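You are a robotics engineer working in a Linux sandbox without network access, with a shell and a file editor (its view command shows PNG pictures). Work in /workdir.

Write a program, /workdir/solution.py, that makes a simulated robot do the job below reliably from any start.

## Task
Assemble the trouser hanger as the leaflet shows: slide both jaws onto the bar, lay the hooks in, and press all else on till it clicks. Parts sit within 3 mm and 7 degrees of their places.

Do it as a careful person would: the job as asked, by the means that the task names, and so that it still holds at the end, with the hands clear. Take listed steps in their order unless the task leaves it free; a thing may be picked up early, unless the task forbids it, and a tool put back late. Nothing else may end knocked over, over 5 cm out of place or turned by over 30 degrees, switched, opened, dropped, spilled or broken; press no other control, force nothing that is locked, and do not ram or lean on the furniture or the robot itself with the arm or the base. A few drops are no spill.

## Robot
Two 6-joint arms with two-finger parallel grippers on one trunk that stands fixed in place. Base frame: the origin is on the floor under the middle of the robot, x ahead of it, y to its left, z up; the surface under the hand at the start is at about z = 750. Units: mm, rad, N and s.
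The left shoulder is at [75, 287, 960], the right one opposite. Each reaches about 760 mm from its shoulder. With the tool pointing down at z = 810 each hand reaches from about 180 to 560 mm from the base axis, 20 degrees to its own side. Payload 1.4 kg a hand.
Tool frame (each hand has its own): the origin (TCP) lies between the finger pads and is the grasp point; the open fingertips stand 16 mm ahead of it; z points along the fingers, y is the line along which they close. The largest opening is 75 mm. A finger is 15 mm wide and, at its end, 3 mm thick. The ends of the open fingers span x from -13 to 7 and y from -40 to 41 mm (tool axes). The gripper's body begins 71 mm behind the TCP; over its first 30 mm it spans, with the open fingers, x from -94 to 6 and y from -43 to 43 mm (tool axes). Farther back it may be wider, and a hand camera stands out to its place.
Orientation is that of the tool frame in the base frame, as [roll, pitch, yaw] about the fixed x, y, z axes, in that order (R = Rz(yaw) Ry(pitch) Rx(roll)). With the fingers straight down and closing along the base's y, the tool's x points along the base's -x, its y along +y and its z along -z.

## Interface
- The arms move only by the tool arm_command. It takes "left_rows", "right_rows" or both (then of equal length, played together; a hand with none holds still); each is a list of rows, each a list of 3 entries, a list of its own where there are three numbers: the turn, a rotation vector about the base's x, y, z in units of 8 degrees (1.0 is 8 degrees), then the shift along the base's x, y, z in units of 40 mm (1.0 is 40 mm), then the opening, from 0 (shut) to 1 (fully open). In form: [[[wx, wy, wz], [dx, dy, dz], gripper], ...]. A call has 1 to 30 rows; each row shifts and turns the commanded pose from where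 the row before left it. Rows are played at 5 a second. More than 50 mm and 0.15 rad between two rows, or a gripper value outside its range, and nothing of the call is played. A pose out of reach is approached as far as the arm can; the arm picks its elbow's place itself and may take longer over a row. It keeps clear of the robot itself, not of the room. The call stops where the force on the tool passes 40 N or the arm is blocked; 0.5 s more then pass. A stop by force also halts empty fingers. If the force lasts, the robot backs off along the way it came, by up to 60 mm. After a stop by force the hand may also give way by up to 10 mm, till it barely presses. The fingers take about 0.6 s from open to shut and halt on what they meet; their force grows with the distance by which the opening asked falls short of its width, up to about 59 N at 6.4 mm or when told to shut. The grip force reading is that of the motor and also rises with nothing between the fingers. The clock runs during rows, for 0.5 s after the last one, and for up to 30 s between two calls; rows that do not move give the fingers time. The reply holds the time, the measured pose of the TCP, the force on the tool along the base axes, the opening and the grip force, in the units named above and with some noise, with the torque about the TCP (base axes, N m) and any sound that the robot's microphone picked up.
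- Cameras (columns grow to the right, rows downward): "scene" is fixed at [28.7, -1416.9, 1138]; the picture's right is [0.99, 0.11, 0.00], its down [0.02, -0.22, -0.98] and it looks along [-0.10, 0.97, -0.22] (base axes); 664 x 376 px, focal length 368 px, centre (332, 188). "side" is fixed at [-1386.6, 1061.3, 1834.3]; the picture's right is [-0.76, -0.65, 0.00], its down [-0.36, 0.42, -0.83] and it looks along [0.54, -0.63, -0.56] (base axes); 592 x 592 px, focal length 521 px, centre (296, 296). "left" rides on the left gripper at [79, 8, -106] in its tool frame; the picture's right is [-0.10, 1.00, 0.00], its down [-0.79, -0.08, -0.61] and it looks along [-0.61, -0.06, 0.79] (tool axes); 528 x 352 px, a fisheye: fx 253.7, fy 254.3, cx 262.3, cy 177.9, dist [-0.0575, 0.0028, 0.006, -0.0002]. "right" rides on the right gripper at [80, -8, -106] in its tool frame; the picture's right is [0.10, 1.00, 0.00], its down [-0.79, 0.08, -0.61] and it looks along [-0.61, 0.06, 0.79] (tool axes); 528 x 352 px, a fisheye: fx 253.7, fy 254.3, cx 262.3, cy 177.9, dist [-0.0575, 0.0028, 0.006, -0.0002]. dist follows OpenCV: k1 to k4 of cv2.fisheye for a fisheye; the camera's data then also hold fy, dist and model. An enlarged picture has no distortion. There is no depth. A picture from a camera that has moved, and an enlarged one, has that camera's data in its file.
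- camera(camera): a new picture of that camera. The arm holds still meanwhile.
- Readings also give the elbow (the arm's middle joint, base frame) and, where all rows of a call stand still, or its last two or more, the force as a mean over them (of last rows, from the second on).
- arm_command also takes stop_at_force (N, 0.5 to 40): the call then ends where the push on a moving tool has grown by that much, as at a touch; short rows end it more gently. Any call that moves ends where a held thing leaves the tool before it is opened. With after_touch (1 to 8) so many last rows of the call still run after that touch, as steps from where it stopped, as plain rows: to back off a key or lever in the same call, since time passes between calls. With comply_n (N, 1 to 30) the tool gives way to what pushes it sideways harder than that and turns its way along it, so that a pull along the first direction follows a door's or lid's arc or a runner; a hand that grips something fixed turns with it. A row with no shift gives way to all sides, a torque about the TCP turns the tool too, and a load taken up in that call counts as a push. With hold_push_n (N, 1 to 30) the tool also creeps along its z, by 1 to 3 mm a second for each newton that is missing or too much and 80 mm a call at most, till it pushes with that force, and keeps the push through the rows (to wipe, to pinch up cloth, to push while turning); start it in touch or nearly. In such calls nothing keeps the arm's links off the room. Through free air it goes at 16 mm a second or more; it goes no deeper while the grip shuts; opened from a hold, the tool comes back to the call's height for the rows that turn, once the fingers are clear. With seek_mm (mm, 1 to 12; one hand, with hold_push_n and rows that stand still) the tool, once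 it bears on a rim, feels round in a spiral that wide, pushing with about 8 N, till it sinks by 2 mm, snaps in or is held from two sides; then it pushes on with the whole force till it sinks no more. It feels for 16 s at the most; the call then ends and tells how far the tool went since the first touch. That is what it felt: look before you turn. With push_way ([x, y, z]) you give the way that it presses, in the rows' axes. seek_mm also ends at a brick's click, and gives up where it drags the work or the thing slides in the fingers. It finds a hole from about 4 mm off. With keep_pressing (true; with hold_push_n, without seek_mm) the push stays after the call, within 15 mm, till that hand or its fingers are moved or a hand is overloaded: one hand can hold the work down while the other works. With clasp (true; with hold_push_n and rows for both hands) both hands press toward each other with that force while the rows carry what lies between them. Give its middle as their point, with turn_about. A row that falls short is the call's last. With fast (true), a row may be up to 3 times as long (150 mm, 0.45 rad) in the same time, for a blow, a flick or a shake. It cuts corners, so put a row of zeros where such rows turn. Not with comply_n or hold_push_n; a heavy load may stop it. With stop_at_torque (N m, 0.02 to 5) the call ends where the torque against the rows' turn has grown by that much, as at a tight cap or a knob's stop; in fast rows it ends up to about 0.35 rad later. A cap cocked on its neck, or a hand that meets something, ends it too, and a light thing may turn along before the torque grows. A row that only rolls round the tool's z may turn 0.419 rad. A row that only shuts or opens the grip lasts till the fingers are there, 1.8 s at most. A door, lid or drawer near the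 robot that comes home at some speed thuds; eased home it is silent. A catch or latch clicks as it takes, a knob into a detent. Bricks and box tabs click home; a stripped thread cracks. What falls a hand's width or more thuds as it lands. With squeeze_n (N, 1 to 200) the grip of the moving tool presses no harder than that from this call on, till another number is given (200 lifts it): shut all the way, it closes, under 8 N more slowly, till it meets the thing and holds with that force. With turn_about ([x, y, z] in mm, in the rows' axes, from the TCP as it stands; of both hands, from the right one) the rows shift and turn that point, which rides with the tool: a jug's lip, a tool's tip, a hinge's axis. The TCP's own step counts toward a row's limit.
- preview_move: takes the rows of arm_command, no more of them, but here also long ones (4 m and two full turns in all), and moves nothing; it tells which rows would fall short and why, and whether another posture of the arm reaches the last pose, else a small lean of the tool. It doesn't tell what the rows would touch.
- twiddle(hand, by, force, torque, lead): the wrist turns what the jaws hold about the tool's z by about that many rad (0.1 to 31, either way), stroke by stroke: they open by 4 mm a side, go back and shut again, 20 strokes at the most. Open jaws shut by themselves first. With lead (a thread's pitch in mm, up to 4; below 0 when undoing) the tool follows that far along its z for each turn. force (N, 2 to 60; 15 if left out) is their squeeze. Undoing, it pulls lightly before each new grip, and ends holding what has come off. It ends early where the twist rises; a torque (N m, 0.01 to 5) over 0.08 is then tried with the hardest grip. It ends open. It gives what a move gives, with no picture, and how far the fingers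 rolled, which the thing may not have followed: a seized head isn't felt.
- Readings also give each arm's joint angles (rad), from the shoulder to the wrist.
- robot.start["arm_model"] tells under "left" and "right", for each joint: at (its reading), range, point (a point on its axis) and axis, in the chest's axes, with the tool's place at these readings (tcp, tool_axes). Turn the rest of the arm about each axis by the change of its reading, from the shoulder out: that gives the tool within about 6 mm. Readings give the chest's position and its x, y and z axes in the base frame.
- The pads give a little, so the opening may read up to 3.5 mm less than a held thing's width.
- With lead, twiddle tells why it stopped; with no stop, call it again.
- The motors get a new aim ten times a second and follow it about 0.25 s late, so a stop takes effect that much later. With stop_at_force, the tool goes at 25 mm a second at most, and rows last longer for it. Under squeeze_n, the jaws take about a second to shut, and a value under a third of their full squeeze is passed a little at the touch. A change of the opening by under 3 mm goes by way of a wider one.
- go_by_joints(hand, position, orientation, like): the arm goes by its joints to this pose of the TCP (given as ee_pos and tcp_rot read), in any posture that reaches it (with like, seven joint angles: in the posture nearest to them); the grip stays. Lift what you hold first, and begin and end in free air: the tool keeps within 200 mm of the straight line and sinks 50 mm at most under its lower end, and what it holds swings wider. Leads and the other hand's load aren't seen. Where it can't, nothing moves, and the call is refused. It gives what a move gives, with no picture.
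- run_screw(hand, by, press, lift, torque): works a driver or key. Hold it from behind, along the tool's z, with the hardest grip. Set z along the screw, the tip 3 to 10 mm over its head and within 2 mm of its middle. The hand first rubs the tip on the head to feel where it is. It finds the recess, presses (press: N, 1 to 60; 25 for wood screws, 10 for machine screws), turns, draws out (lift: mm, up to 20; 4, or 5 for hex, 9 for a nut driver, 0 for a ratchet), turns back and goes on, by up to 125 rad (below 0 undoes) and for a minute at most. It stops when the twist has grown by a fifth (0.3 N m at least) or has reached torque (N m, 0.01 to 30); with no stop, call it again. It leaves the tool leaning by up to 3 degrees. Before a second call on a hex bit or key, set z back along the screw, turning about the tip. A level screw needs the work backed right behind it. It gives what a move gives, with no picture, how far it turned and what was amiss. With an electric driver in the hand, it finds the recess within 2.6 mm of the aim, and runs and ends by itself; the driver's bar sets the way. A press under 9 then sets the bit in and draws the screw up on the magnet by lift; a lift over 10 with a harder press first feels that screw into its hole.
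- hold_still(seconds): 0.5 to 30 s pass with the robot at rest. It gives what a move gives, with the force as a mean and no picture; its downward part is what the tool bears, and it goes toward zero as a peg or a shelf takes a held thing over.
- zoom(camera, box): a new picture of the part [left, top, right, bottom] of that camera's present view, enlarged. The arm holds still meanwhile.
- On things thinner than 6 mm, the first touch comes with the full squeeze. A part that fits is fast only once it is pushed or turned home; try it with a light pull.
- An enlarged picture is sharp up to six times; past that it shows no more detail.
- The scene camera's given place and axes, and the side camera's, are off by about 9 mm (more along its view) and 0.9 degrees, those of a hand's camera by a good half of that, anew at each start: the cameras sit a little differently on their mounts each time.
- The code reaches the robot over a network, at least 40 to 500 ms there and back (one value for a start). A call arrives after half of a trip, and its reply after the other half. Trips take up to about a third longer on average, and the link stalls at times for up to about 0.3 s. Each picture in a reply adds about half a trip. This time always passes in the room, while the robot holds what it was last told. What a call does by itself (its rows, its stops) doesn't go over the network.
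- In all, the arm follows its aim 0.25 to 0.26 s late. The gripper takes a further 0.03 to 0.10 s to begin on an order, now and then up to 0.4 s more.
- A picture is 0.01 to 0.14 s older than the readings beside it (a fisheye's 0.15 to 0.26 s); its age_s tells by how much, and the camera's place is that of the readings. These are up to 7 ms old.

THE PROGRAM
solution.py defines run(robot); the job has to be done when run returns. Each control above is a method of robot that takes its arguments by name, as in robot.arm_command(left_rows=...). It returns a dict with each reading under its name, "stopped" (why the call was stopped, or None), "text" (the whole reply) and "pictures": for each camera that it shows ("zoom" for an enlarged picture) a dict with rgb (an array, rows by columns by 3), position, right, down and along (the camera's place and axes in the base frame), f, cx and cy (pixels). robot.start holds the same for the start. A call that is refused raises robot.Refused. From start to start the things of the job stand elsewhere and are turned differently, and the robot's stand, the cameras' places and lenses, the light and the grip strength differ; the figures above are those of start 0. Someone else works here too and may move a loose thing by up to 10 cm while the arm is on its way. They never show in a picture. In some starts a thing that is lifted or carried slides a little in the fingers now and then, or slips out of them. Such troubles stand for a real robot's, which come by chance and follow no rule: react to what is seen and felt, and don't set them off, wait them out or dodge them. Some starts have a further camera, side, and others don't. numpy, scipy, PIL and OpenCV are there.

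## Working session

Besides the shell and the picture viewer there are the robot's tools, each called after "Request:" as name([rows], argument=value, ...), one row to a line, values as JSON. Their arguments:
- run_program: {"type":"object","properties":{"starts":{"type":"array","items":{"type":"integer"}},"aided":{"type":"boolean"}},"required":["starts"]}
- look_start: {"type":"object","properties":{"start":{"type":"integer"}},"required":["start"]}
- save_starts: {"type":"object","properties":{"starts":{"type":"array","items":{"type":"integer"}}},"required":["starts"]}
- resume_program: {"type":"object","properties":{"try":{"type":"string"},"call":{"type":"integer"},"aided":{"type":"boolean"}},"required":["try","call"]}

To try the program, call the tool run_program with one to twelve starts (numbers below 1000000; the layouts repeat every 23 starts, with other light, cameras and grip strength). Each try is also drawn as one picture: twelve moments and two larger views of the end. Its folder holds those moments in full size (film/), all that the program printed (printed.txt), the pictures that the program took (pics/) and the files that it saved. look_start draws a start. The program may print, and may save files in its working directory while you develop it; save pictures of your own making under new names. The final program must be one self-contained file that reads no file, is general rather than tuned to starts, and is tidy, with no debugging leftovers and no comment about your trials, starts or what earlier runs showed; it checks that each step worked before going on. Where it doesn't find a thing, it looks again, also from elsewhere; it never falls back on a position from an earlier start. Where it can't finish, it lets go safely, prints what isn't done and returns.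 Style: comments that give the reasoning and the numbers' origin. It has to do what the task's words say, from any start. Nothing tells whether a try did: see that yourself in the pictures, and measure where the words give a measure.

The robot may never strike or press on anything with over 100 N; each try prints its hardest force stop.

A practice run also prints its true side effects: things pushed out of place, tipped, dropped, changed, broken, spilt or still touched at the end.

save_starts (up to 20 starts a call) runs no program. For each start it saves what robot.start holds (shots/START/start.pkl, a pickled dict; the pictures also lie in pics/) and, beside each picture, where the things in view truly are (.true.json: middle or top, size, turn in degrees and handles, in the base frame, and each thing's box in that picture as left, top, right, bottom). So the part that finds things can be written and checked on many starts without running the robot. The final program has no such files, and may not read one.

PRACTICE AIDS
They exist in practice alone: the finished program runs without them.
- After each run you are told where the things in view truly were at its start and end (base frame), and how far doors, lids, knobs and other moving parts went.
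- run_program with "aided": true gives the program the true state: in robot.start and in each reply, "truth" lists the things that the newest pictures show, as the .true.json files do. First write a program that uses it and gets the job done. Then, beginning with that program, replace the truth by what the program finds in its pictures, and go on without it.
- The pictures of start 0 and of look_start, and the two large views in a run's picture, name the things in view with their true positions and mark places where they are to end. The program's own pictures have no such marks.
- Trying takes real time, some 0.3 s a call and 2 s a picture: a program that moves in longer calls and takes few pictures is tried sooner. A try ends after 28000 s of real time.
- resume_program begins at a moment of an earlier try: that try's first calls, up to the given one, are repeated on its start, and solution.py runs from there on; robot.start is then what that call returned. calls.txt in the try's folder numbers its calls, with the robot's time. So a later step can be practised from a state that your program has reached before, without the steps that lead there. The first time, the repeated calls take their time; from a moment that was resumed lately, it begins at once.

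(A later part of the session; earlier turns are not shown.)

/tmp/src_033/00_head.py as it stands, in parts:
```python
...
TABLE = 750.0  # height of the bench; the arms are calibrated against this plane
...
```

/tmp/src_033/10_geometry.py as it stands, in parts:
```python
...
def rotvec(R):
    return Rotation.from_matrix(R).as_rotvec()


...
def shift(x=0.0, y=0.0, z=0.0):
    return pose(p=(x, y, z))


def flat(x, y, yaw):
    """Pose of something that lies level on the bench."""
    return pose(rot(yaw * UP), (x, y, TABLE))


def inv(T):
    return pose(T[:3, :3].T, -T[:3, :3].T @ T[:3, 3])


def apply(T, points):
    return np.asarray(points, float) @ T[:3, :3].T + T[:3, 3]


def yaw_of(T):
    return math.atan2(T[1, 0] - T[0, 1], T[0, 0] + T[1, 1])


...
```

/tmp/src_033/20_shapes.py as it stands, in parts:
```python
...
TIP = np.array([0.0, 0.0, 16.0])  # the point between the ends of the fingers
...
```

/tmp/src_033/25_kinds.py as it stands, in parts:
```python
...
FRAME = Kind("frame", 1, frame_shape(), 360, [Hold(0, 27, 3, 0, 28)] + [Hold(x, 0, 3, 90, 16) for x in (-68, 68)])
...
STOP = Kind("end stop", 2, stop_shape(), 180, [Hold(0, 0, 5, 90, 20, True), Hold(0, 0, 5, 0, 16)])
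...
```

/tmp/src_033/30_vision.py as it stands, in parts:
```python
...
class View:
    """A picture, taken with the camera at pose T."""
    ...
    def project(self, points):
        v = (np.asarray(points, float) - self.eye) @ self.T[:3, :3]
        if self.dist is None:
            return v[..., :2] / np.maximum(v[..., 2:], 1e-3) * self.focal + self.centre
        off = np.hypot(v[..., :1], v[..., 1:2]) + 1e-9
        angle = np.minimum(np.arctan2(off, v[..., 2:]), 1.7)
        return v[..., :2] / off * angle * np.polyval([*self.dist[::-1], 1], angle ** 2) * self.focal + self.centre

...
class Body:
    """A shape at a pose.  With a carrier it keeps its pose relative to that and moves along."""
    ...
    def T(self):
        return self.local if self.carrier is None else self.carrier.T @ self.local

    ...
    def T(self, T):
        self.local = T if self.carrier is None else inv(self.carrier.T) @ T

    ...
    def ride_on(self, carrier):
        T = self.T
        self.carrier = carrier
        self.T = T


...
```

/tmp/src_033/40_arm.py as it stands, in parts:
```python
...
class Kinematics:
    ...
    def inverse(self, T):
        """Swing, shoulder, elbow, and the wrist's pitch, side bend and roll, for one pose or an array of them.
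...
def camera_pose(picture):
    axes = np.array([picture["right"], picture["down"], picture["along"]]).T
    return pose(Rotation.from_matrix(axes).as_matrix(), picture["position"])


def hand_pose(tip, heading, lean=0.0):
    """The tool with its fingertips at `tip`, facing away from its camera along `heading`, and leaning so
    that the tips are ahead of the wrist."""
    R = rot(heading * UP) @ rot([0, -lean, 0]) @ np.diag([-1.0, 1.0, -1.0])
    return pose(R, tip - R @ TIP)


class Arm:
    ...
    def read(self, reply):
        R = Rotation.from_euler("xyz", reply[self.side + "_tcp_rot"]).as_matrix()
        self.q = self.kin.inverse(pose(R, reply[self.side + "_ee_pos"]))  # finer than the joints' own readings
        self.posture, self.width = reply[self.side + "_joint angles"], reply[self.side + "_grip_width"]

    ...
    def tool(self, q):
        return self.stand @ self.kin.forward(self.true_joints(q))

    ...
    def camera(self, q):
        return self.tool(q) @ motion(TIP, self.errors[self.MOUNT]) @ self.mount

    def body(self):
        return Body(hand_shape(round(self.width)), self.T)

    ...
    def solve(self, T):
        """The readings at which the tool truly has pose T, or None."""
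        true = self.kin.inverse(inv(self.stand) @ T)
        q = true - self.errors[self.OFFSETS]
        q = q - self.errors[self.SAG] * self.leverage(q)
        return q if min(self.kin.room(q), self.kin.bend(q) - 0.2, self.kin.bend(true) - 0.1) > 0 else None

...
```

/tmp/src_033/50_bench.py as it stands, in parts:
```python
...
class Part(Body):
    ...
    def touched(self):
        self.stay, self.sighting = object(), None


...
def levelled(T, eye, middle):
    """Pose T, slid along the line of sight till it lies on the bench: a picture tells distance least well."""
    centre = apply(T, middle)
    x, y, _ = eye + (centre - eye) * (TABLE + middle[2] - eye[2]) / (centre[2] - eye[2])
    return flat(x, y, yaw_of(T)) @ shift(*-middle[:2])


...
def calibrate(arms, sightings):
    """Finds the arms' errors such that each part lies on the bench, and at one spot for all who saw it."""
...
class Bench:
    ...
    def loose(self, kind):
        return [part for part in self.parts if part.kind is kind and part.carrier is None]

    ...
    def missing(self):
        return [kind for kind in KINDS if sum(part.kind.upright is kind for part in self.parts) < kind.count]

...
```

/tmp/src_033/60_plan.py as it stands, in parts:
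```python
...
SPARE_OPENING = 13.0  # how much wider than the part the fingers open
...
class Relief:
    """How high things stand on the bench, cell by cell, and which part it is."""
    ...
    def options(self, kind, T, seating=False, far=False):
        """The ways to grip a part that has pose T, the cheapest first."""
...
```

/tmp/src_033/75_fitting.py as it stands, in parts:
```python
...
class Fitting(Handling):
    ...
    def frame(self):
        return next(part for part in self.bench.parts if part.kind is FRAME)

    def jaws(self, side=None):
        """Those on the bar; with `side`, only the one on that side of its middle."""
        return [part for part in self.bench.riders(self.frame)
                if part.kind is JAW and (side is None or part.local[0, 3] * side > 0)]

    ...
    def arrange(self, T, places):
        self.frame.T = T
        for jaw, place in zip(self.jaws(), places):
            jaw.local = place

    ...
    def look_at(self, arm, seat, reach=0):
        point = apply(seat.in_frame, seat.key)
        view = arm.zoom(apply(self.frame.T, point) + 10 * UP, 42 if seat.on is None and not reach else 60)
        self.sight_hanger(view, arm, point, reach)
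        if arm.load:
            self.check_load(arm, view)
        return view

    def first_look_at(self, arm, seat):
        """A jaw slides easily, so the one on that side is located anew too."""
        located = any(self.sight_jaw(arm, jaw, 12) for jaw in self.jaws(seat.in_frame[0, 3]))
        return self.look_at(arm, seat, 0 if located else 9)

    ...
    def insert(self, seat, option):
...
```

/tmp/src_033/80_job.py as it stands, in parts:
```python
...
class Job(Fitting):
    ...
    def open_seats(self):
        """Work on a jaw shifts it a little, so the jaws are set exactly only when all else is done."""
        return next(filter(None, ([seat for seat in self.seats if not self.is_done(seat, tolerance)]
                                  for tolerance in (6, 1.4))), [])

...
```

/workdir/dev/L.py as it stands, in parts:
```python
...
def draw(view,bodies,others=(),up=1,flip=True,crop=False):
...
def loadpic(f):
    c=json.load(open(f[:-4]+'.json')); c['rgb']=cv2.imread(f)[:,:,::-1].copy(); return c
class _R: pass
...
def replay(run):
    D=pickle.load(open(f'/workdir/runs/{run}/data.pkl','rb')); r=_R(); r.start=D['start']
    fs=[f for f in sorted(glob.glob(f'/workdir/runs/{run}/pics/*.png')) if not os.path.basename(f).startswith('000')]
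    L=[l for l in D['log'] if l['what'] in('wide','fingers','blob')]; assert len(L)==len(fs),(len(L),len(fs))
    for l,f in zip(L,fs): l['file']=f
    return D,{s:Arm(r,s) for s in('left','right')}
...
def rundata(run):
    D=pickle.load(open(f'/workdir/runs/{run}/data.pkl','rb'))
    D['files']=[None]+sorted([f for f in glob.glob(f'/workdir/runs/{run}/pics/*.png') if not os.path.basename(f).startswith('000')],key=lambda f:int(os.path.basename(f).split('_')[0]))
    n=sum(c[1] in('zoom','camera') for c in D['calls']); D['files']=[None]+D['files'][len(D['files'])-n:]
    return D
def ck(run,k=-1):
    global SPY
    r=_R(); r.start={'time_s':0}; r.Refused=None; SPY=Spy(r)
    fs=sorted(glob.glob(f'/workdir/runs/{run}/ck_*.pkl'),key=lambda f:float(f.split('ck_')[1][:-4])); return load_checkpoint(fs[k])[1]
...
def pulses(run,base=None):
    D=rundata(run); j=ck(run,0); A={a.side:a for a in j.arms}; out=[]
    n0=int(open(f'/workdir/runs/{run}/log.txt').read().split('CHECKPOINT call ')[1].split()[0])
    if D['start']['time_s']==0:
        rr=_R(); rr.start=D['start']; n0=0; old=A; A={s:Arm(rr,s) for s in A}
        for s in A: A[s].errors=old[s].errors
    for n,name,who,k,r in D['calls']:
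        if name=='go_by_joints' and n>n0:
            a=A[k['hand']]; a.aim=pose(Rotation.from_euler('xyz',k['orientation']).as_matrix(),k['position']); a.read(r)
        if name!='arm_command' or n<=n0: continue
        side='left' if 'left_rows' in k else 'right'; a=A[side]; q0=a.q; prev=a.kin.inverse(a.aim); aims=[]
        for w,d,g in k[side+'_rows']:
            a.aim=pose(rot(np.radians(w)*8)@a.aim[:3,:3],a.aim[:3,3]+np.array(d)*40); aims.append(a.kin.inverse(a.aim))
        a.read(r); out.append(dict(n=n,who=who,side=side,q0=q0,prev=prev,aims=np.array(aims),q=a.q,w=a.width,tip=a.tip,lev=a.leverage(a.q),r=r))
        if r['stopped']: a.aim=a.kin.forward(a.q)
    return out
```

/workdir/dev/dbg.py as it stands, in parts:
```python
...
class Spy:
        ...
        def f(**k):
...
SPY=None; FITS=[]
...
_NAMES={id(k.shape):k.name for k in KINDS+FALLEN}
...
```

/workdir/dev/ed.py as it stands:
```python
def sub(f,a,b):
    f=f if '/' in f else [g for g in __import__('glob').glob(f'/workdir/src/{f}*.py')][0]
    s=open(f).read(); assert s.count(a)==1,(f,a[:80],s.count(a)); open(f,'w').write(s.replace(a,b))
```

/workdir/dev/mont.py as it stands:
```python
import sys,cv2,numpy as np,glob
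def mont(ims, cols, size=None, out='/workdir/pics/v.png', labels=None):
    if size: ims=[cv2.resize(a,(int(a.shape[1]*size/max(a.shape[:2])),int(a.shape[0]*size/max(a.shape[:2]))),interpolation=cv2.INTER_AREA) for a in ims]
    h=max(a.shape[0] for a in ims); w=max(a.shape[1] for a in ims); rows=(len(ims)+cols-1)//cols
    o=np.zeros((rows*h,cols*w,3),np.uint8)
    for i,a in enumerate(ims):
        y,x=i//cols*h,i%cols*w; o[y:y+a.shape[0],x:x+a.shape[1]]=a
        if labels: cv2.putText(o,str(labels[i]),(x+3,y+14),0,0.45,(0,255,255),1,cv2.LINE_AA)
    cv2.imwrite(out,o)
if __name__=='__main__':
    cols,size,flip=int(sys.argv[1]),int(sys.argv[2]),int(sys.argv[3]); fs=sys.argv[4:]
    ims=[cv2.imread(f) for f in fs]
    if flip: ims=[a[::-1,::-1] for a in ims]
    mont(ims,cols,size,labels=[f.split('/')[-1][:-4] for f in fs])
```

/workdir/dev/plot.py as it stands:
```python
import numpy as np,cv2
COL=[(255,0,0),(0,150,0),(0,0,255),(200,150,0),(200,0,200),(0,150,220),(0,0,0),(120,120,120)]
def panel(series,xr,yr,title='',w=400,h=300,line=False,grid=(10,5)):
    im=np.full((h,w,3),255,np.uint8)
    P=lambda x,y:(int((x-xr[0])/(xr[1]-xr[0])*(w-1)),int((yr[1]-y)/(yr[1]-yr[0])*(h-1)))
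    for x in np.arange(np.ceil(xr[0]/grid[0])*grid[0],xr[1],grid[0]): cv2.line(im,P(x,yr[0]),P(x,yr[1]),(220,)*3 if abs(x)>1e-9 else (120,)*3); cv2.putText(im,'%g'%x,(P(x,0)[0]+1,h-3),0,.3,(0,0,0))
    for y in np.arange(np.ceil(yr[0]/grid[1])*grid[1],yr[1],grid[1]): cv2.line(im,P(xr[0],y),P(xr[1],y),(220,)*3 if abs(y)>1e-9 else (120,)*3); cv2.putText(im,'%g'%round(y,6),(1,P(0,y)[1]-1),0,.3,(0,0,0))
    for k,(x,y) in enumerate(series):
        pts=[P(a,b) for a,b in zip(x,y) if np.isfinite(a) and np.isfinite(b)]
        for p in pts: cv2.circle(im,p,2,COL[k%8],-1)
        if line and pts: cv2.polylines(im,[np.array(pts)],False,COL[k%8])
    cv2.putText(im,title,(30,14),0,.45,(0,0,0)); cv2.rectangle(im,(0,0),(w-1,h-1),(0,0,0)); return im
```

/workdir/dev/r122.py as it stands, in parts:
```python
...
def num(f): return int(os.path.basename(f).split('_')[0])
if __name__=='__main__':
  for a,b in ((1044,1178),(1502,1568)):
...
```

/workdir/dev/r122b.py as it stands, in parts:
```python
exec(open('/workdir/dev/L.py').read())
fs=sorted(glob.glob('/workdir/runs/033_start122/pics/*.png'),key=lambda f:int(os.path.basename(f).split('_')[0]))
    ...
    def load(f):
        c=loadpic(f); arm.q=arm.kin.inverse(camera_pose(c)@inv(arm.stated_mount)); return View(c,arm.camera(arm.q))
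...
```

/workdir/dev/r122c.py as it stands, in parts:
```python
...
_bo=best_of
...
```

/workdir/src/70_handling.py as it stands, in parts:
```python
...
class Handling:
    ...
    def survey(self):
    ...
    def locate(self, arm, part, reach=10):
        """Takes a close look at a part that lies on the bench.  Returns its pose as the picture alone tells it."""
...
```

View /workdir/pics/v.png

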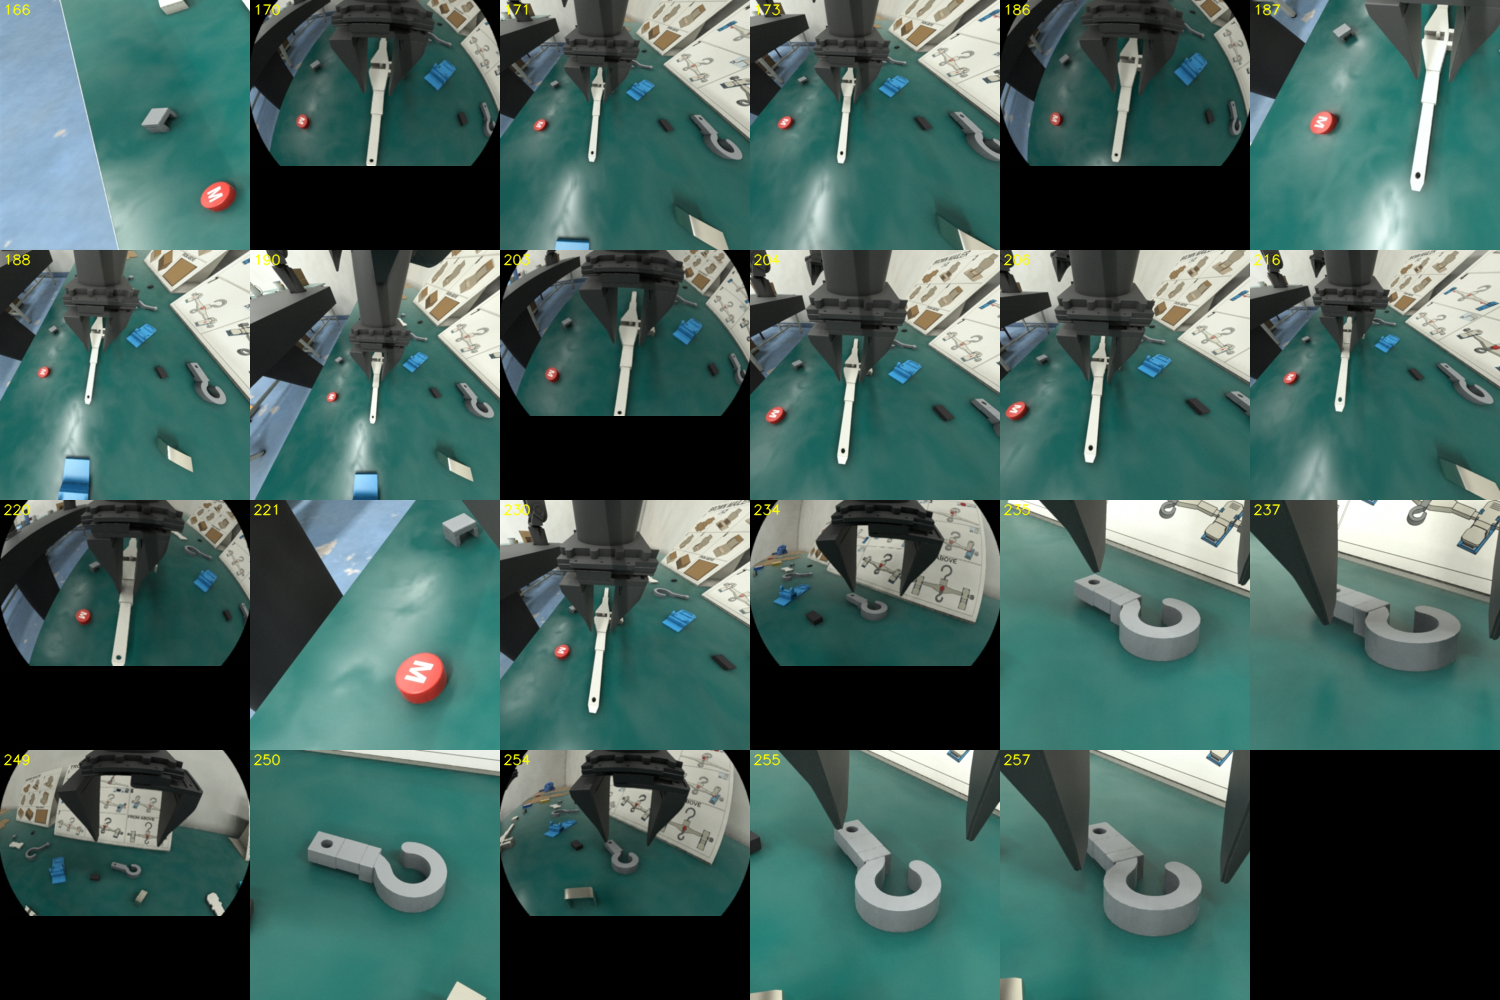

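```bash
cd /workdir; cat > dev/resurvey.py <<'E'
exec(open('/workdir/dev/L.py').read())
def num(f): return int(os.path.basename(f).split('_')[0])
def resurvey(run,start):
    global SPY
    fs=[f for f in sorted(glob.glob(f'/workdir/runs/{run}/pics/*.png'),key=num) if num(f)]
    r=_R(); r.start=start; r.Refused=Refused; SPY=Spy(r); job=Job(r); st=dict(i=0)
    def go(arm,T,opening=None):
        k=next(k for k in range(st['i'],len(fs)) if fs[k].endswith(arm.side+'.png'))
        c=json.load(open(fs[k][:-4]+'.json')); arm.q=arm.kin.inverse(camera_pose(c)@inv(arm.stated_mount)); arm.width=opening
        same=[f for f in fs if json.load(open(f[:-4]+'.json'))['position']==c['position'] or abs(num(f)-num(fs[k]))<20 and np.linalg.norm(np.subtract(json.load(open(f[:-4]+'.json'))['position'],c['position']))<1]
        st.update(i=k+1,wide=fs[k],zooms=[f for f in same if 'zoom' in f])
    job.go=go
    for arm in job.arms:
        arm.picture=lambda arm=arm: View(loadpic(st['wide']),arm.camera(arm.q))
        def zoom(centre,radius,arm=arm):
            V=[View(loadpic(f),arm.camera(arm.q)) for f in st['zooms']]
            return min(V,key=lambda v:np.linalg.norm(v.project(centre)/v.size-.5)*3+abs(np.log(1.1*radius/np.linalg.norm(centre-v.eye)*v.focal[0]/(v.size[0]/2))))
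        arm.zoom=zoom
    job.survey(); job.st=st; job.fs=fs
    return job
def resid(job):
    for s in job.bench.sightings:
        p=next((p for p in job.bench.parts if p.stay is s.stay),None)
        if p: print(s.arm.side[0],str(p),(apply(s.arm.camera(s.q)@s.relative,s.shape.middle)-p.centre).round(1),round(s.share,2),end=' | ')
if __name__=='__main__':
    start=rundata('034_start122')['start']; J=[]
    for run in('033_start122','034_start122'):
        job=resurvey(run,start); J.append(job); a=job.arms[1]
        print(run,(a.errors[:12]*1000).round(),a.errors[12:15],(a.mount@inv(a.stated_mount))[:3,3],job.frame.centre,np.degrees(yaw_of(job.frame.T)),[str(k) for k in job.bench.missing()])
        print(apply(a.tool(np.array([0.74,0.72,1.70,0.85,1.67,-0.83])),TIP))
E
OMP_NUM_THREADS=1 python3 dev/resurvey.py
```

```text
033_start122 [ -4. -13.   7.  23.  37.  -4.   0.  13.   5.  23.   7.  -0.] [ 1.22  2.28 -3.5 ] [ 3.87 -0.25 -2.57] [449.5  -55.71 759.52] -94.1920281450127 []
[ 346.94 -118.04  769.9 ]
034_start122 [ -4. -17.   6.  22.  36.  -3.   0.  14.  14.  16.   6.  -0.] [ 1.2   2.35 -3.37] [ 3.88 -0.24 -2.59] [449.26 -56.01 759.52] -94.31986690076472 []
[ 346.61 -118.27  770.21]
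```

```bash
cd /workdir; cat > dev/r122c.py <<'E'
__name__='x'
exec(open('/workdir/dev/resurvey.py').read())
start=rundata('034_start122')['start']
print(json.load(open('runs/033_start122/pics/000_right.json'))); print(json.load(open('runs/034_start122/pics/000_right.json')))
_bo=best_of
def best_of(r):
    if sys._getframe(1).f_code.co_name=='find_fingertips':
        a=sys._getframe(1).f_locals['arm']; print(a.side,[(round(float(s),2),(T@inv(a.stated_mount))[:3,3].round(0).tolist()) for s,T in r])
    return _bo(r)
job=resurvey('033_start122',start); arm=job.arms[1]; F={num(f):f for f in job.fs}
print('after survey',job.st['wide'])
def at(n):
    c=loadpic(F[n]); arm.q=arm.kin.inverse(camera_pose(c)@inv(arm.stated_mount)); v=lambda *a:View(c,arm.camera(arm.q)); arm.zoom=arm.picture=v; return v()
arm.width=16+SPARE_OPENING; ims=[]
for n in (171,173,188,190):
    v=at(n); print(n,'centre in pic',(v.project(job.frame.centre)/v.size).round(2))
    try: T=job.locate(arm,job.frame,10 if n in(171,188) else 5)
    except Setback: break
    print('  tip in frame',apply(inv(job.frame.T),arm.tip),apply(inv(T),arm.tip),job.frame.sighting.share,job.frame.centre)
    ims.append(draw(at(n),[Body(FRAME.shape,T)],[arm.body()],up=2)[200:800,300:760])
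mont(ims,4)
E
OMP_NUM_THREADS=1 python3 dev/r122c.py
```

```text
{'position': [227.8, -257.1, 1069.8], 'right': [-0.1027, 0.9946, 0.0129], 'down': [0.7861, 0.0733, 0.6138], 'along': [0.6095, 0.0732, -0.7894], 'f': 253.7, 'cx': 262.3, 'cy': 177.9, 'fy': 254.3, 'dist': [-0.0575, 0.0028, 0.006, -0.0002], 'model': 'fisheye', 'age_s': 0.193}
{'position': [227.8, -257.1, 1069.8], 'right': [-0.1027, 0.9946, 0.0129], 'down': [0.7861, 0.0733, 0.6138], 'along': [0.6095, 0.0732, -0.7894], 'f': 253.7, 'cx': 262.3, 'cy': 177.9, 'fy': 254.3, 'dist': [-0.0575, 0.0028, 0.006, -0.0002], 'model': 'fisheye', 'age_s': 0.193}
left [(0.39, [19.0, -9.0, 111.0])]
left [(0.49, [19.0, -9.0, 111.0])]
left [(0.39, [17.0, -8.0, 114.0])]
left [(0.46, [16.0, -8.0, 114.0])]
left [(0.41, [15.0, -7.0, 117.0])]
left [(0.43, [15.0, -8.0, 117.0])]
left [(0.41, [-1.0, 2.0, 121.0])]
left [(0.42, [5.0, 1.0, 121.0])]
left [(0.42, [12.0, 2.0, 124.0])]
left [(0.39, [12.0, 3.0, 124.0])]
left [(0.44, [10.0, 1.0, 128.0])]
left [(0.39, [10.0, 2.0, 128.0])]
left [(0.48, [5.0, -1.0, 131.0])]
left [(0.45, [4.0, -1.0, 131.0])]
left [(0.63, [6.0, -2.0, 134.0])]
left [(0.5, [3.0, -1.0, 134.0])]
left [(0.72, [5.0, -3.0, 138.0])]
left [(0.64, [3.0, -3.0, 138.0])]
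left [(0.62, [3.0, -3.0, 141.0])]
left [(0.72, [2.0, -3.0, 141.0])]
left [(0.47, [1.0, -5.0, 144.0])]
left [(0.62, [1.0, -3.0, 144.0])]
left [(0.43, [-1.0, -6.0, 148.0])]
left [(0.48, [-1.0, -5.0, 148.0])]
left [(0.43, [-14.0, 0.0, 151.0])]
left [(0.43, [-14.0, 1.0, 151.0])]
left [(0.42, [-5.0, -8.0, 154.0])]
left [(0.44, [-5.0, -7.0, 154.0])]
left [(0.43, [-6.0, -10.0, 158.0])]
left [(0.46, [-7.0, -9.0, 158.0])]
left [(0.51, [-15.0, 6.0, 17.0]), (0.56, [-14.0, 6.0, 17.0]), (0.56, [-13.0, 6.0, 15.0]), (0.45, [-1.0, -2.0, 8.0]), (0.55, [-8.0, -3.0, 5.0]), (0.56, [-7.0, -3.0, 4.0]), (0.98, [-1.0, 1.0, -7.0]), (0.98, [-1.0, 1.0, -7.0]), (0.98, [-1.0, 1.0, -7.0]), (0.98, [-1.0, 1.0, -7.0]), (0.98, [-1.0, 1.0, -7.0]), (0.69, [2.0, 3.0, -13.0]), (0.45, [14.0, -2.0, -15.0]), (0.56, [4.0, 5.0, -17.0]), (0.57, [6.0, 6.0, -21.0])]
right [(0.37, [-10.0, 3.0, 109.0])]
right [(0.31, [-14.0, 0.0, 109.0])]
right [(0.37, [-10.0, 3.0, 112.0])]
right [(0.34, [-4.0, -0.0, 112.0])]
right [(0.37, [-11.0, 2.0, 116.0])]
right [(0.32, [-6.0, -1.0, 116.0])]
right [(0.38, [4.0, -9.0, 119.0])]
right [(0.39, [4.0, -9.0, 119.0])]
right [(0.39, [2.0, -7.0, 123.0])]
right [(0.4, [2.0, -7.0, 123.0])]
right [(0.42, [0.0, -6.0, 126.0])]
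right [(0.41, [0.0, -6.0, 126.0])]
right [(0.44, [-2.0, -5.0, 129.0])]
right [(0.45, [-5.0, -2.0, 129.0])]
right [(0.6, [-5.0, -3.0, 133.0])]
right [(0.66, [-4.0, -3.0, 133.0])]
right [(0.68, [-6.0, -3.0, 136.0])]
right [(0.68, [-6.0, -3.0, 136.0])]
right [(0.58, [-8.0, -3.0, 139.0])]
right [(0.49, [-8.0, -3.0, 139.0])]
right [(0.42, [-10.0, -1.0, 143.0])]
right [(0.43, [-10.0, -1.0, 143.0])]
right [(0.4, [-12.0, 0.0, 146.0])]
right [(0.41, [-12.0, 1.0, 146.0])]
right [(0.4, [-14.0, 2.0, 150.0])]
right [(0.41, [-14.0, 2.0, 150.0])]
right [(0.39, [-17.0, 3.0, 153.0])]
right [(0.41, [-16.0, 4.0, 153.0])]
right [(0.38, [-19.0, 4.0, 156.0])]
right [(0.41, [-18.0, 4.0, 156.0])]
right [(0.37, [10.0, -1.0, 8.0]), (0.39, [3.0, -3.0, 18.0]), (0.3, [6.0, -2.0, 14.0]), (0.56, [-4.0, 4.0, 10.0]), (0.55, [-3.0, 4.0, 9.0]), (0.56, [-2.0, 3.0, 8.0]), (0.97, [4.0, -0.0, -3.0]), (0.97, [4.0, -0.0, -3.0]), (0.97, [4.0, -0.0, -3.0]), (0.97, [4.0, -0.0, -3.0]), (0.62, [7.0, -2.0, -8.0]), (0.52, [11.0, -5.0, -15.0]), (0.54, [11.0, -5.0, -15.0]), (0.45, [14.0, -7.0, -21.0]), (0.42, [14.0, -7.0, -21.0])]
after survey /workdir/runs/033_start122/pics/157_right.png
171 centre in pic [0.59 0.66]
  tip in frame [70.19 -0.69 34.06] [65.69 -0.5  28.09] 0.8136850783182192 [449.8  -55.25 759.52]
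173 centre in pic [0.59 0.67]
  tip in frame [69.25 -0.16 16.42] [66.54  0.13 12.23] 0.8220502901353964 [449.7  -54.58 759.52]
188 centre in pic [0.59 0.67]
  tip in frame [70.48  4.33 35.22] [67.82  4.33 30.31] 0.8255813953488372 [448.22 -56.4  759.52]
190 centre in pic [0.47 0.56]
  tip in frame [73.18 -0.75 18.2 ] [69.82 -0.55 12.37] 0.8409854423292271 [448.17 -55.52 759.52]
```

View /workdir/pics/v.png

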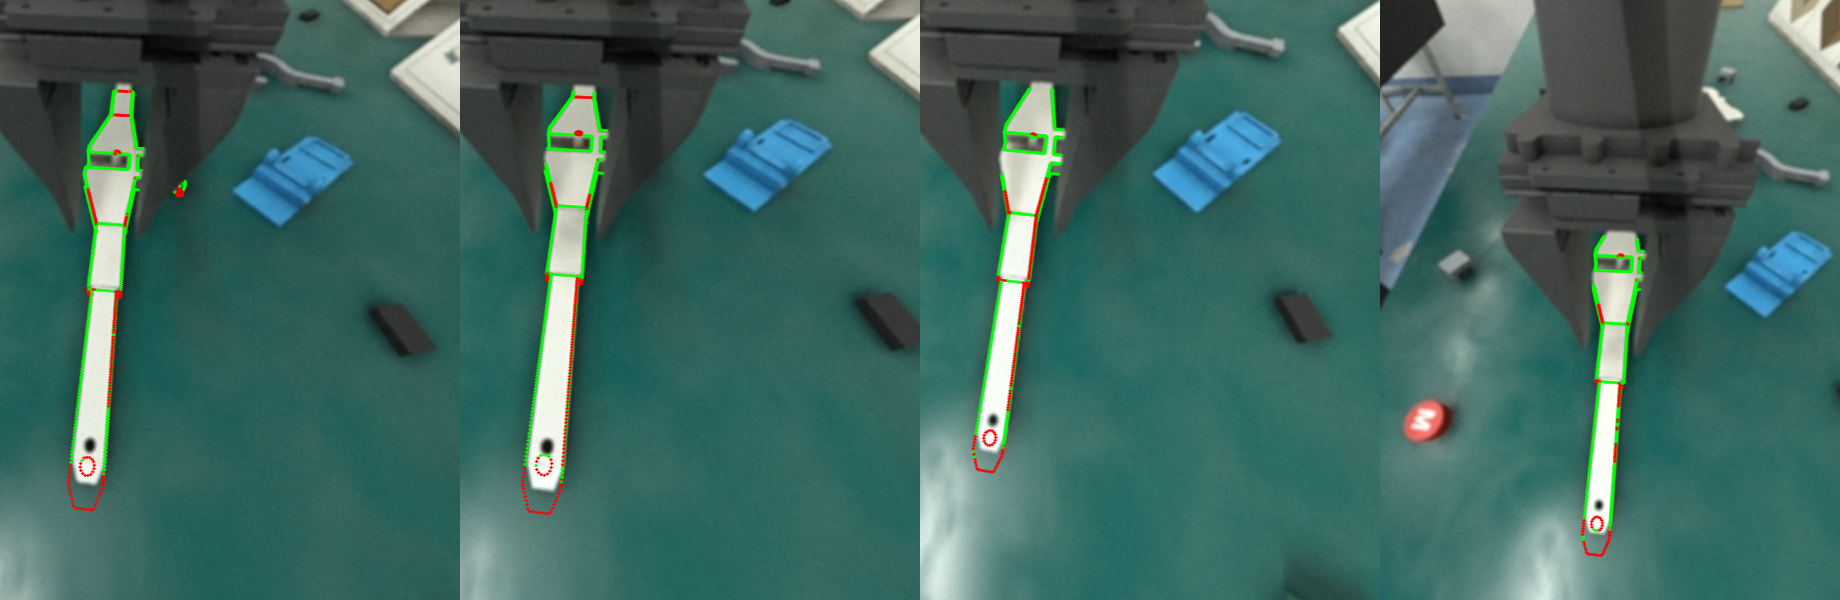

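```bash
cd /workdir; cat > dev/t_cal.py <<'E'
exec(open('/workdir/dev/L.py').read())
R=collections.defaultdict(list)
for d in sorted(glob.glob('/workdir/runs/03[0124]_*')):
    run=os.path.basename(d)
    try: job=ck(run,-1); n0=len(ck(run,0).bench.sightings)
    except Exception as e: print(run,e); continue
    S=job.bench.sightings; W=[]
    for a in job.arms:
        W.append([(a,q,apply(a.tool(q),TIP),a.tool(q)[:3,:3]) for h in(0,-1.57*a.sign) for q in [a.solve(hand_pose(np.array([370,120*a.sign,755.]),h))] if q is not None])
    keep=[s for k,s in enumerate(S) if k<n0 or s.shape is not FRAME.shape]
    for _ in range(2): calibrate(job.arms,keep)
    for k,s in enumerate(S):
        c=s.arm.camera(s.q); p=apply(c@s.relative,s.shape.middle)
        R[(_NAMES[id(s.shape)],k<n0)].append(100*(p[2]-TABLE-s.shape.middle[2])/(c[2,3]-TABLE))
    print(run[9:],'shift',[float(max(np.abs(apply(a.tool(q),TIP)-p)[2] for a,q,p,_ in w).round(1)) for w in W],'deg',[round(max(float(np.degrees(np.linalg.norm(rotvec(a.tool(q)[:3,:3]@r.T)))) for a,q,_,r in w),1) for w in W],
       'frame z',[(round(float(apply(s.arm.camera(s.q)@s.relative,(0,0,0))[2]-TABLE),1),round(float(s.share),2)) for s in S[n0:] if s.shape is FRAME.shape][:6])
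for k in sorted(R): print(k,len(R[k]),np.percentile(R[k],[2,16,50,84,98]).round(2))
E
OMP_NUM_THREADS=1 python3 dev/t_cal.py
```

```text
12 shift [0.2, 0.0] deg [0.0, 0.0] frame z [(1.1, 0.91), (0.4, 0.9), (0.9, 0.88), (0.5, 0.89)]
13 shift [0.5, 0.0] deg [0.2, 0.0] frame z [(1.0, 0.78), (1.4, 0.82), (0.7, 0.78)]
14 shift [2.0, 0.0] deg [0.4, 0.1] frame z [(4.2, 0.75), (3.4, 0.72), (3.8, 0.76)]
15 shift [0.4, 0.0] deg [0.2, 0.0] frame z [(0.6, 0.86), (1.5, 0.83), (0.5, 0.92)]
16 shift [0.0, 0.0] deg [0.0, 0.0] frame z []
17 shift [0.3, 0.0] deg [0.1, 0.2] frame z [(0.8, 0.87), (1.8, 0.82), (0.7, 0.82)]
18 shift [0.0, 0.8] deg [0.0, 0.2] frame z [(1.8, 0.79), (2.5, 0.78), (1.3, 0.8)]
19 shift [0.5, 0.0] deg [0.1, 0.0] frame z [(1.8, 0.84), (2.4, 0.83), (1.6, 0.82)]
20 shift [1.2, 0.0] deg [0.2, 0.1] frame z [(3.4, 0.74), (3.4, 0.76), (3.8, 0.75)]
21 shift [0.4, 0.0] deg [0.2, 0.1] frame z [(1.0, 0.86), (2.1, 0.78), (1.3, 0.89)]
22 shift [0.0, 0.2] deg [0.0, 0.1] frame z [(0.5, 0.82), (0.4, 0.75), (0.2, 0.87)]
69 shift [0.3, 0.0] deg [0.0, 0.0] frame z [(0.5, 0.88), (0.8, 0.94), (1.7, 0.95)]
35 shift [0.5, 0.0] deg [0.1, 0.0] frame z [(1.6, 0.86), (1.3, 0.85), (0.9, 0.86)]
36 shift [0.2, 0.2] deg [0.1, 0.1] frame z [(0.6, 0.9), (1.2, 0.84), (0.7, 0.88), (0.9, 0.87), (0.9, 0.91), (0.4, 0.84)]
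37 shift [0.1, 0.0] deg [0.1, 0.1] frame z [(-0.4, 0.89), (0.1, 0.88), (-0.1, 0.9)]
38 shift [0.7, 0.0] deg [0.2, 0.0] frame z [(1.5, 0.8), (1.0, 0.87), (1.0, 0.83)]
39 shift [0.0, 0.0] deg [0.0, 0.0] frame z []
41 shift [0.0, 0.9] deg [0.0, 0.1] frame z [(4.6, 0.74), (3.5, 0.72), (1.8, 0.75)]
42 shift [0.2, 0.0] deg [0.1, 0.0] frame z [(0.8, 0.93), (2.0, 0.85), (0.9, 0.93)]
70 shift [0.0, 1.0] deg [0.0, 0.2] frame z [(4.7, 0.81), (5.4, 0.81), (5.4, 0.82)]
71 shift [0.0, 0.0] deg [0.0, 0.0] frame z []
72 shift [0.0, 0.7] deg [0.1, 0.1] frame z [(1.7, 0.79), (3.9, 0.8), (4.1, 0.78)]
75 shift [0.0, 0.4] deg [0.0, 0.3] frame z [(-0.8, 0.9), (-0.6, 0.92), (-0.6, 0.97)]
77 shift [0.7, 0.1] deg [0.3, 0.1] frame z [(2.6, 0.79), (1.4, 0.83), (2.5, 0.79), (0.7, 0.84)]
100 shift [0.0, 0.8] deg [0.0, 0.1] frame z [(2.0, 0.76), (1.7, 0.78), (1.6, 0.74)]
101 shift [0.0, 0.0] deg [0.0, 0.0] frame z []
102 shift [0.0, 0.2] deg [0.0, 0.1] frame z [(0.4, 0.79), (0.5, 0.8), (0.1, 0.86)]
103 shift [0.3, 0.0] deg [0.2, 0.1] frame z [(0.4, 0.8), (0.4, 0.81), (0.3, 0.82)]
104 shift [0.9, 0.0] deg [0.1, 0.1] frame z [(1.5, 0.79), (3.7, 0.77), (4.1, 0.72)]
105 shift [0.5, 0.0] deg [0.2, 0.0] frame z [(0.7, 0.81), (1.9, 0.84), (0.9, 0.85)]
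106 shift [0.3, 0.0] deg [0.0, 0.0] frame z [(-0.8, 0.88), (-0.5, 0.9), (-0.2, 0.87)]
107 shift [0.3, 0.0] deg [0.1, 0.0] frame z [(0.2, 0.87), (0.1, 0.84), (0.7, 0.89)]
108 shift [0.0, 0.0] deg [0.0, 0.0] frame z []
109 shift [0.7, 0.0] deg [0.1, 0.0] frame z [(2.3, 0.9), (3.3, 0.77), (1.7, 0.78)]
110 shift [0.0, 0.8] deg [0.0, 0.2] frame z [(1.7, 0.81), (1.5, 0.8), (1.2, 0.81)]
111 shift [0.4, 0.0] deg [0.1, 0.1] frame z [(1.4, 0.9), (1.0, 0.91), (1.7, 0.91)]
116 shift [0.0, 0.9] deg [0.1, 0.1] frame z [(4.2, 0.89), (3.2, 0.88), (5.1, 0.88)]
122 shift [0.0, 0.7] deg [0.0, 0.1] frame z [(2.8, 0.83), (2.1, 0.89), (2.5, 0.86), (3.4, 0.79)]
123 shift [0.0, 0.4] deg [0.0, 0.3] frame z [(0.9, 0.85), (0.2, 0.87), (0.5, 0.86)]
('button', False) 133 [-1.13 -0.51 -0.14  0.13  0.6 ]
('button', True) 187 [-0.19  0.12  0.38  0.66  1.3 ]
('end stop', False) 339 [-1.43 -0.85 -0.44 -0.13  0.76]
('end stop', True) 361 [-1.48 -1.09 -0.7  -0.37  0.34]
('frame', False) 109 [-0.56  0.31  0.88  2.32  3.17]
('frame', True) 178 [-0.11  0.11  0.47  1.33  3.42]
('jaw', False) 311 [-0.33 -0.18 -0.    0.18  0.42]
('jaw', True) 374 [-1.45 -0.51 -0.21  0.02  0.29]
('large hook', False) 201 [-0.98 -0.42 -0.01  0.3   0.54]
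('large hook', True) 176 [-0.29 -0.1   0.13  0.37  0.66]
('lever', False) 303 [-0.57 -0.11  0.09  0.3   0.53]
('lever', True) 311 [-0.49 -0.24 -0.01  0.22  0.76]
('neck cover', False) 133 [-1.56 -0.96 -0.69 -0.48 -0.21]
('neck cover', True) 155 [-0.89 -0.54 -0.32 -0.11  0.27]
('pad', False) 313 [-0.98 -0.21  0.22  0.52  0.95]
('pad', True) 342 [-0.5   0.02  0.44  1.03  1.86]
('small hook', False) 165 [-0.66 -0.25  0.12  0.37  1.31]
('small hook', True) 162 [-0.17 -0.02  0.18  0.39  0.67]
('spring', False) 278 [-1.07 -0.3  -0.03  0.18  0.54]
('spring', True) 293 [-0.88 -0.42  0.06  0.5   1.99]
```

```bash
cd /workdir; diff /tmp/src_032/70_handling.py src/70_handling.py; cat > dev/r122d.py <<'E'
exec(open('/workdir/dev/L.py').read())
def note(*a): pass
fs=sorted(glob.glob('/workdir/runs/033_start122/pics/*.png'),key=lambda f:int(os.path.basename(f).split('_')[0]))
def num(f): return int(os.path.basename(f).split('_')[0])
for dz in map(float,sys.argv[1:]):
  for a,b,T0 in ((1045,1084,flat(355,31,np.radians(-91))),(1503,1555,flat(352,38,np.radians(-91)))):
    job=ck('034_start122',24); seat=job.open_seats()[0]; arm=job.arms[1]; part=job.bench.loose(STOP)[0]
    job.frame.T=T0; job.site=T0
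    F=[f for f in fs if a<=num(f)<=b]
    def load(f):
        c=loadpic(f); arm.q=arm.kin.inverse(camera_pose(c)@inv(arm.stated_mount)); return View(c,arm.camera(arm.q))
    load(F[0]); arm.width=18.5
    way=min(Relief(job.bench,[p for p in job.bench.parts if p is job.frame or p.seat]).options(STOP,T0@seat.stations[0],seating=True),key=lambda o:np.linalg.norm((o.T@o.grip.tool-arm.T)[:3,:3])+9*(o.grip.arm is not arm))
    arm.errors[14]+=dz
    arm.load,arm.take=part,way; part.touched(); part.ride_on(arm); part.local=inv(way.grip.tool)
    for p in job.bench.parts: p.touched()
    it=iter(F); arm.zoom=lambda *a: load(next(it)); out=[]
    try:
        job.first_look_at(arm,seat)
        for _ in F[2:]:
            job.look_at(arm,seat); out.append([*apply(job.frame.T,(155,0,0))[1:]-[0,TABLE],job.jaws(1)[0].local[0,3]])
    except Setback as e: print(e)
    o=np.array(out); print(dz,a,'y',o[:,0].round().astype(int),'z',o[:,1].round().astype(int),'jaw',o[:,2].round().astype(int))
E
export OMP_NUM_THREADS=1; (python3 dev/r122d.py -5 -3.5 -2 > /tmp/a.txt &  python3 dev/r122d.py 0 3 5 > /tmp/b.txt; wait); cat /tmp/a.txt /tmp/b.txt
```

```text
131a132
>         note('straddle', str(part), arm.side, 'beyond', beyond, 'miss', miss, 'tip', arm.tip[2] - TABLE, grip.lean, grip.far)
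the frame is no longer where it was
0.0 1045 y [-124 -124 -123 -124 -122 -124 -123 -123 -124 -124 -124] z [-1 -1 -1 -1 -2 -1 -1 -1 -1 -1 -1] jaw [118 118 118 118 118 118 118 118 118 118 118]
0.0 1503 y [-114 -114 -114 -114 -114 -114 -114 -115 -114 -115 -114 -114] z [-1 -1 -1 -1 -1 -1 -1 -1 -1 -1  0 -1] jaw [119 119 119 119 119 119 119 119 119 119 119 119]
3.0 1045 y [-125 -124 -124 -124 -123 -124 -124 -123 -124 -124 -124] z [2 2 2 1 1 1 1 1 1 1 1] jaw [117 117 117 117 117 117 117 117 117 117 117]
3.0 1503 y [-113 -114 -113 -113 -113 -113 -113 -114 -113 -114 -114 -114] z [1 1 1 1 2 1 1 1 1 2 2 2] jaw [119 119 119 119 119 119 119 119 119 119 119 119]
5.0 1045 y [-124 -123 -125 -125 -126 -128 -127 -129 -123 -124 -126] z [3 3 3 2 3 3 3 2 3 3 3] jaw [117 118 116 116 114 114 114 111 117 117 115]
5.0 1503 y [-113 -113 -113 -113 -113 -113 -113 -114 -113 -114 -114 -114] z [2 2 2 3 3 2 2 3 3 3 3 3] jaw [119 119 119 119 119 119 119 119 119 119 119 119]Traceback (most recent call last):
  File "/workdir/dev/r122d.py", line 23, in <module>
    o=np.array(out); print(dz,a,'y',o[:,0].round().astype(int),'z',o[:,1].round().astype(int),'jaw',o[:,2].round().astype(int))
                                    ~^^^^^
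IndexError: too many indices for array: array is 1-dimensional, but 2 were indexed
```

```bash
cd /workdir; sed -i 's/o=np.array(out);/o=np.array(out).reshape(-1,3);/' dev/r122d.py; export OMP_NUM_THREADS=1; (python3 dev/r122d.py -4 -3 > /tmp/a.txt &  python3 dev/r122d.py -2 -1.5 > /tmp/b.txt; wait); cat /tmp/a.txt /tmp/b.txt
```

```text
the frame is no longer where it was
-4.0 1045 y [] z [] jaw []
-4.0 1503 y [-115 -114 -114 -114 -114 -114 -115 -114 -115 -115 -108 -108] z [-3 -3 -3 -3 -3 -3 -1 -3 -2 -2 -3 -3] jaw [119 120 119 119 119 120 120 120 120 120 126 126]
-3.0 1045 y [-125 -125 -124 -123 -122 -123 -121 -115 -116 -114 -112] z [-2 -2 -2 -3 -3 -3 -3 -4 -4 -3 -3] jaw [118 118 118 119 119 119 121 126 126 128 130]
-3.0 1503 y [-115 -115 -114 -114 -114 -114 -114 -114 -114 -115 -115 -115] z [-2 -2 -2 -2 -3 -3 -3 -3 -2 -2 -2 -3] jaw [119 119 119 119 119 119 119 120 119 119 119 119]
-2.0 1045 y [-125 -124 -124 -122 -121 -123 -123 -122 -121 -119 -119] z [-2 -2 -2 -3 -3 -3 -3 -3 -3 -3 -3] jaw [118 118 118 120 120 119 119 119 121 123 123]
-2.0 1503 y [-114 -114 -114 -114 -114 -114 -114 -115 -114 -115 -115 -114] z [-3 -2 -3 -2 -2 -3 -2 -2 -2 -2 -2 -2] jaw [119 119 119 119 119 119 119 119 119 119 119 119]
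-1.5 1045 y [-124 -124 -123 -122 -120 -120 -119 -119 -117 -116 -115] z [-2 -2 -2 -2 -3 -2 -2 -2 -2 -2 -2] jaw [118 118 118 120 120 122 122 122 125 127 127]
-1.5 1503 y [-114 -114 -114 -114 -114 -114 -114 -115 -114 -115 -114 -114] z [-2 -2 -2 -2 -2 -2 -2 -2 -1 -2 -1 -2] jaw [119 119 119 119 119 119 119 119 119 119 119 119]
```

```bash
cd /workdir; python3 - <<'E'
import sys; sys.path.insert(0,'/workdir/dev')
from ed import sub
sub('75','''        self.arrange(flat(*apply(T, point)[:2], yaw_of(T)) @ shift(*-np.asarray(point[:2])), places)
''','''        self.arrange(levelled(T, view.eye, np.asarray(point)), places)
''')
E
export OMP_NUM_THREADS=1; (python3 dev/r122d.py -5 -4 -3 -2 > /tmp/a.txt &  python3 dev/r122d.py -1.5 0 3 5 > /tmp/b.txt; wait); cat /tmp/a.txt /tmp/b.txt
```

```text
the frame is no longer where it was
-5.0 1045 y [] z [] jaw []
-5.0 1503 y [-117 -118 -115 -115 -115 -115 -115 -115 -115 -115 -108 -109] z [-2 -3 -3 -3 -4 -4 -3 -3 -3 -3 -3 -3] jaw [117 117 118 118 118 118 118 120 119 119 126 126]
the frame is no longer where it was
-4.0 1045 y [] z [] jaw []
-4.0 1503 y [-116 -116 -116 -116 -116 -116 -116 -115 -115 -115 -115 -115] z [-3 -3 -3 -3 -3 -4 -3 -3 -3 -3 -3 -3] jaw [118 118 118 118 118 118 118 119 119 119 119 119]
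-3.0 1045 y [-125 -125 -124 -124 -123 -124 -124 -123 -125 -125 -125] z [-2 -2 -2 -4 -4 -3 -3 -4 -3 -2 -2] jaw [118 118 118 118 118 118 118 118 118 118 118]
-3.0 1503 y [-116 -117 -116 -116 -116 -116 -116 -115 -115 -115 -115 -115] z [-3 -3 -3 -3 -3 -3 -3 -2 -2 -2 -2 -3] jaw [117 117 117 117 117 117 117 119 119 119 119 119]
-2.0 1045 y [-125 -124 -124 -124 -123 -124 -124 -123 -124 -125 -124] z [-2 -2 -2 -3 -3 -3 -2 -3 -3 -2 -2] jaw [118 118 118 118 118 118 118 118 118 118 118]
-2.0 1503 y [-114 -114 -114 -114 -114 -114 -114 -115 -114 -115 -115 -115] z [-3 -2 -3 -2 -2 -3 -2 -2 -2 -2 -2 -2] jaw [119 119 119 119 119 119 119 119 119 119 119 119]
-1.5 1045 y [-124 -124 -123 -124 -122 -124 -124 -123 -124 -125 -124] z [-2 -2 -2 -2 -3 -3 -2 -3 -3 -2 -2] jaw [118 118 118 118 118 118 118 118 118 118 118]
-1.5 1503 y [-114 -114 -114 -114 -114 -114 -114 -115 -114 -115 -114 -114] z [-2 -2 -2 -2 -2 -2 -2 -2 -1 -2 -1 -2] jaw [119 119 119 119 119 119 119 119 119 119 119 119]
0.0 1045 y [-124 -124 -123 -124 -122 -124 -123 -123 -124 -124 -124] z [-1 -1 -1 -1 -2 -1 -1 -1 -1 -1 -1] jaw [118 118 118 118 118 118 118 118 118 118 118]
0.0 1503 y [-114 -114 -114 -114 -114 -114 -114 -115 -114 -115 -114 -114] z [-1 -1 -1 -1 -1 -1 -1 -1 -1 -1  0 -1] jaw [119 119 119 119 119 119 119 119 119 119 119 119]
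3.0 1045 y [-125 -124 -124 -124 -123 -124 -124 -123 -124 -124 -124] z [2 2 2 1 1 1 1 1 1 1 1] jaw [117 117 117 117 117 117 117 117 117 117 117]
3.0 1503 y [-113 -114 -113 -113 -113 -113 -113 -114 -113 -114 -114 -114] z [1 1 1 1 2 1 1 1 1 2 2 2] jaw [119 119 119 119 119 119 119 119 119 119 119 119]
5.0 1045 y [-124 -124 -124 -123 -122 -123 -123 -122 -123 -123 -123] z [3 3 3 2 3 3 3 2 3 3 3] jaw [117 117 117 118 118 118 118 118 118 118 118]
5.0 1503 y [-113 -113 -113 -113 -113 -113 -113 -114 -113 -114 -114 -114] z [2 2 2 3 3 2 2 3 3 3 3 3] jaw [119 119 119 119 119 119 119 119 119 119 119 119]
```

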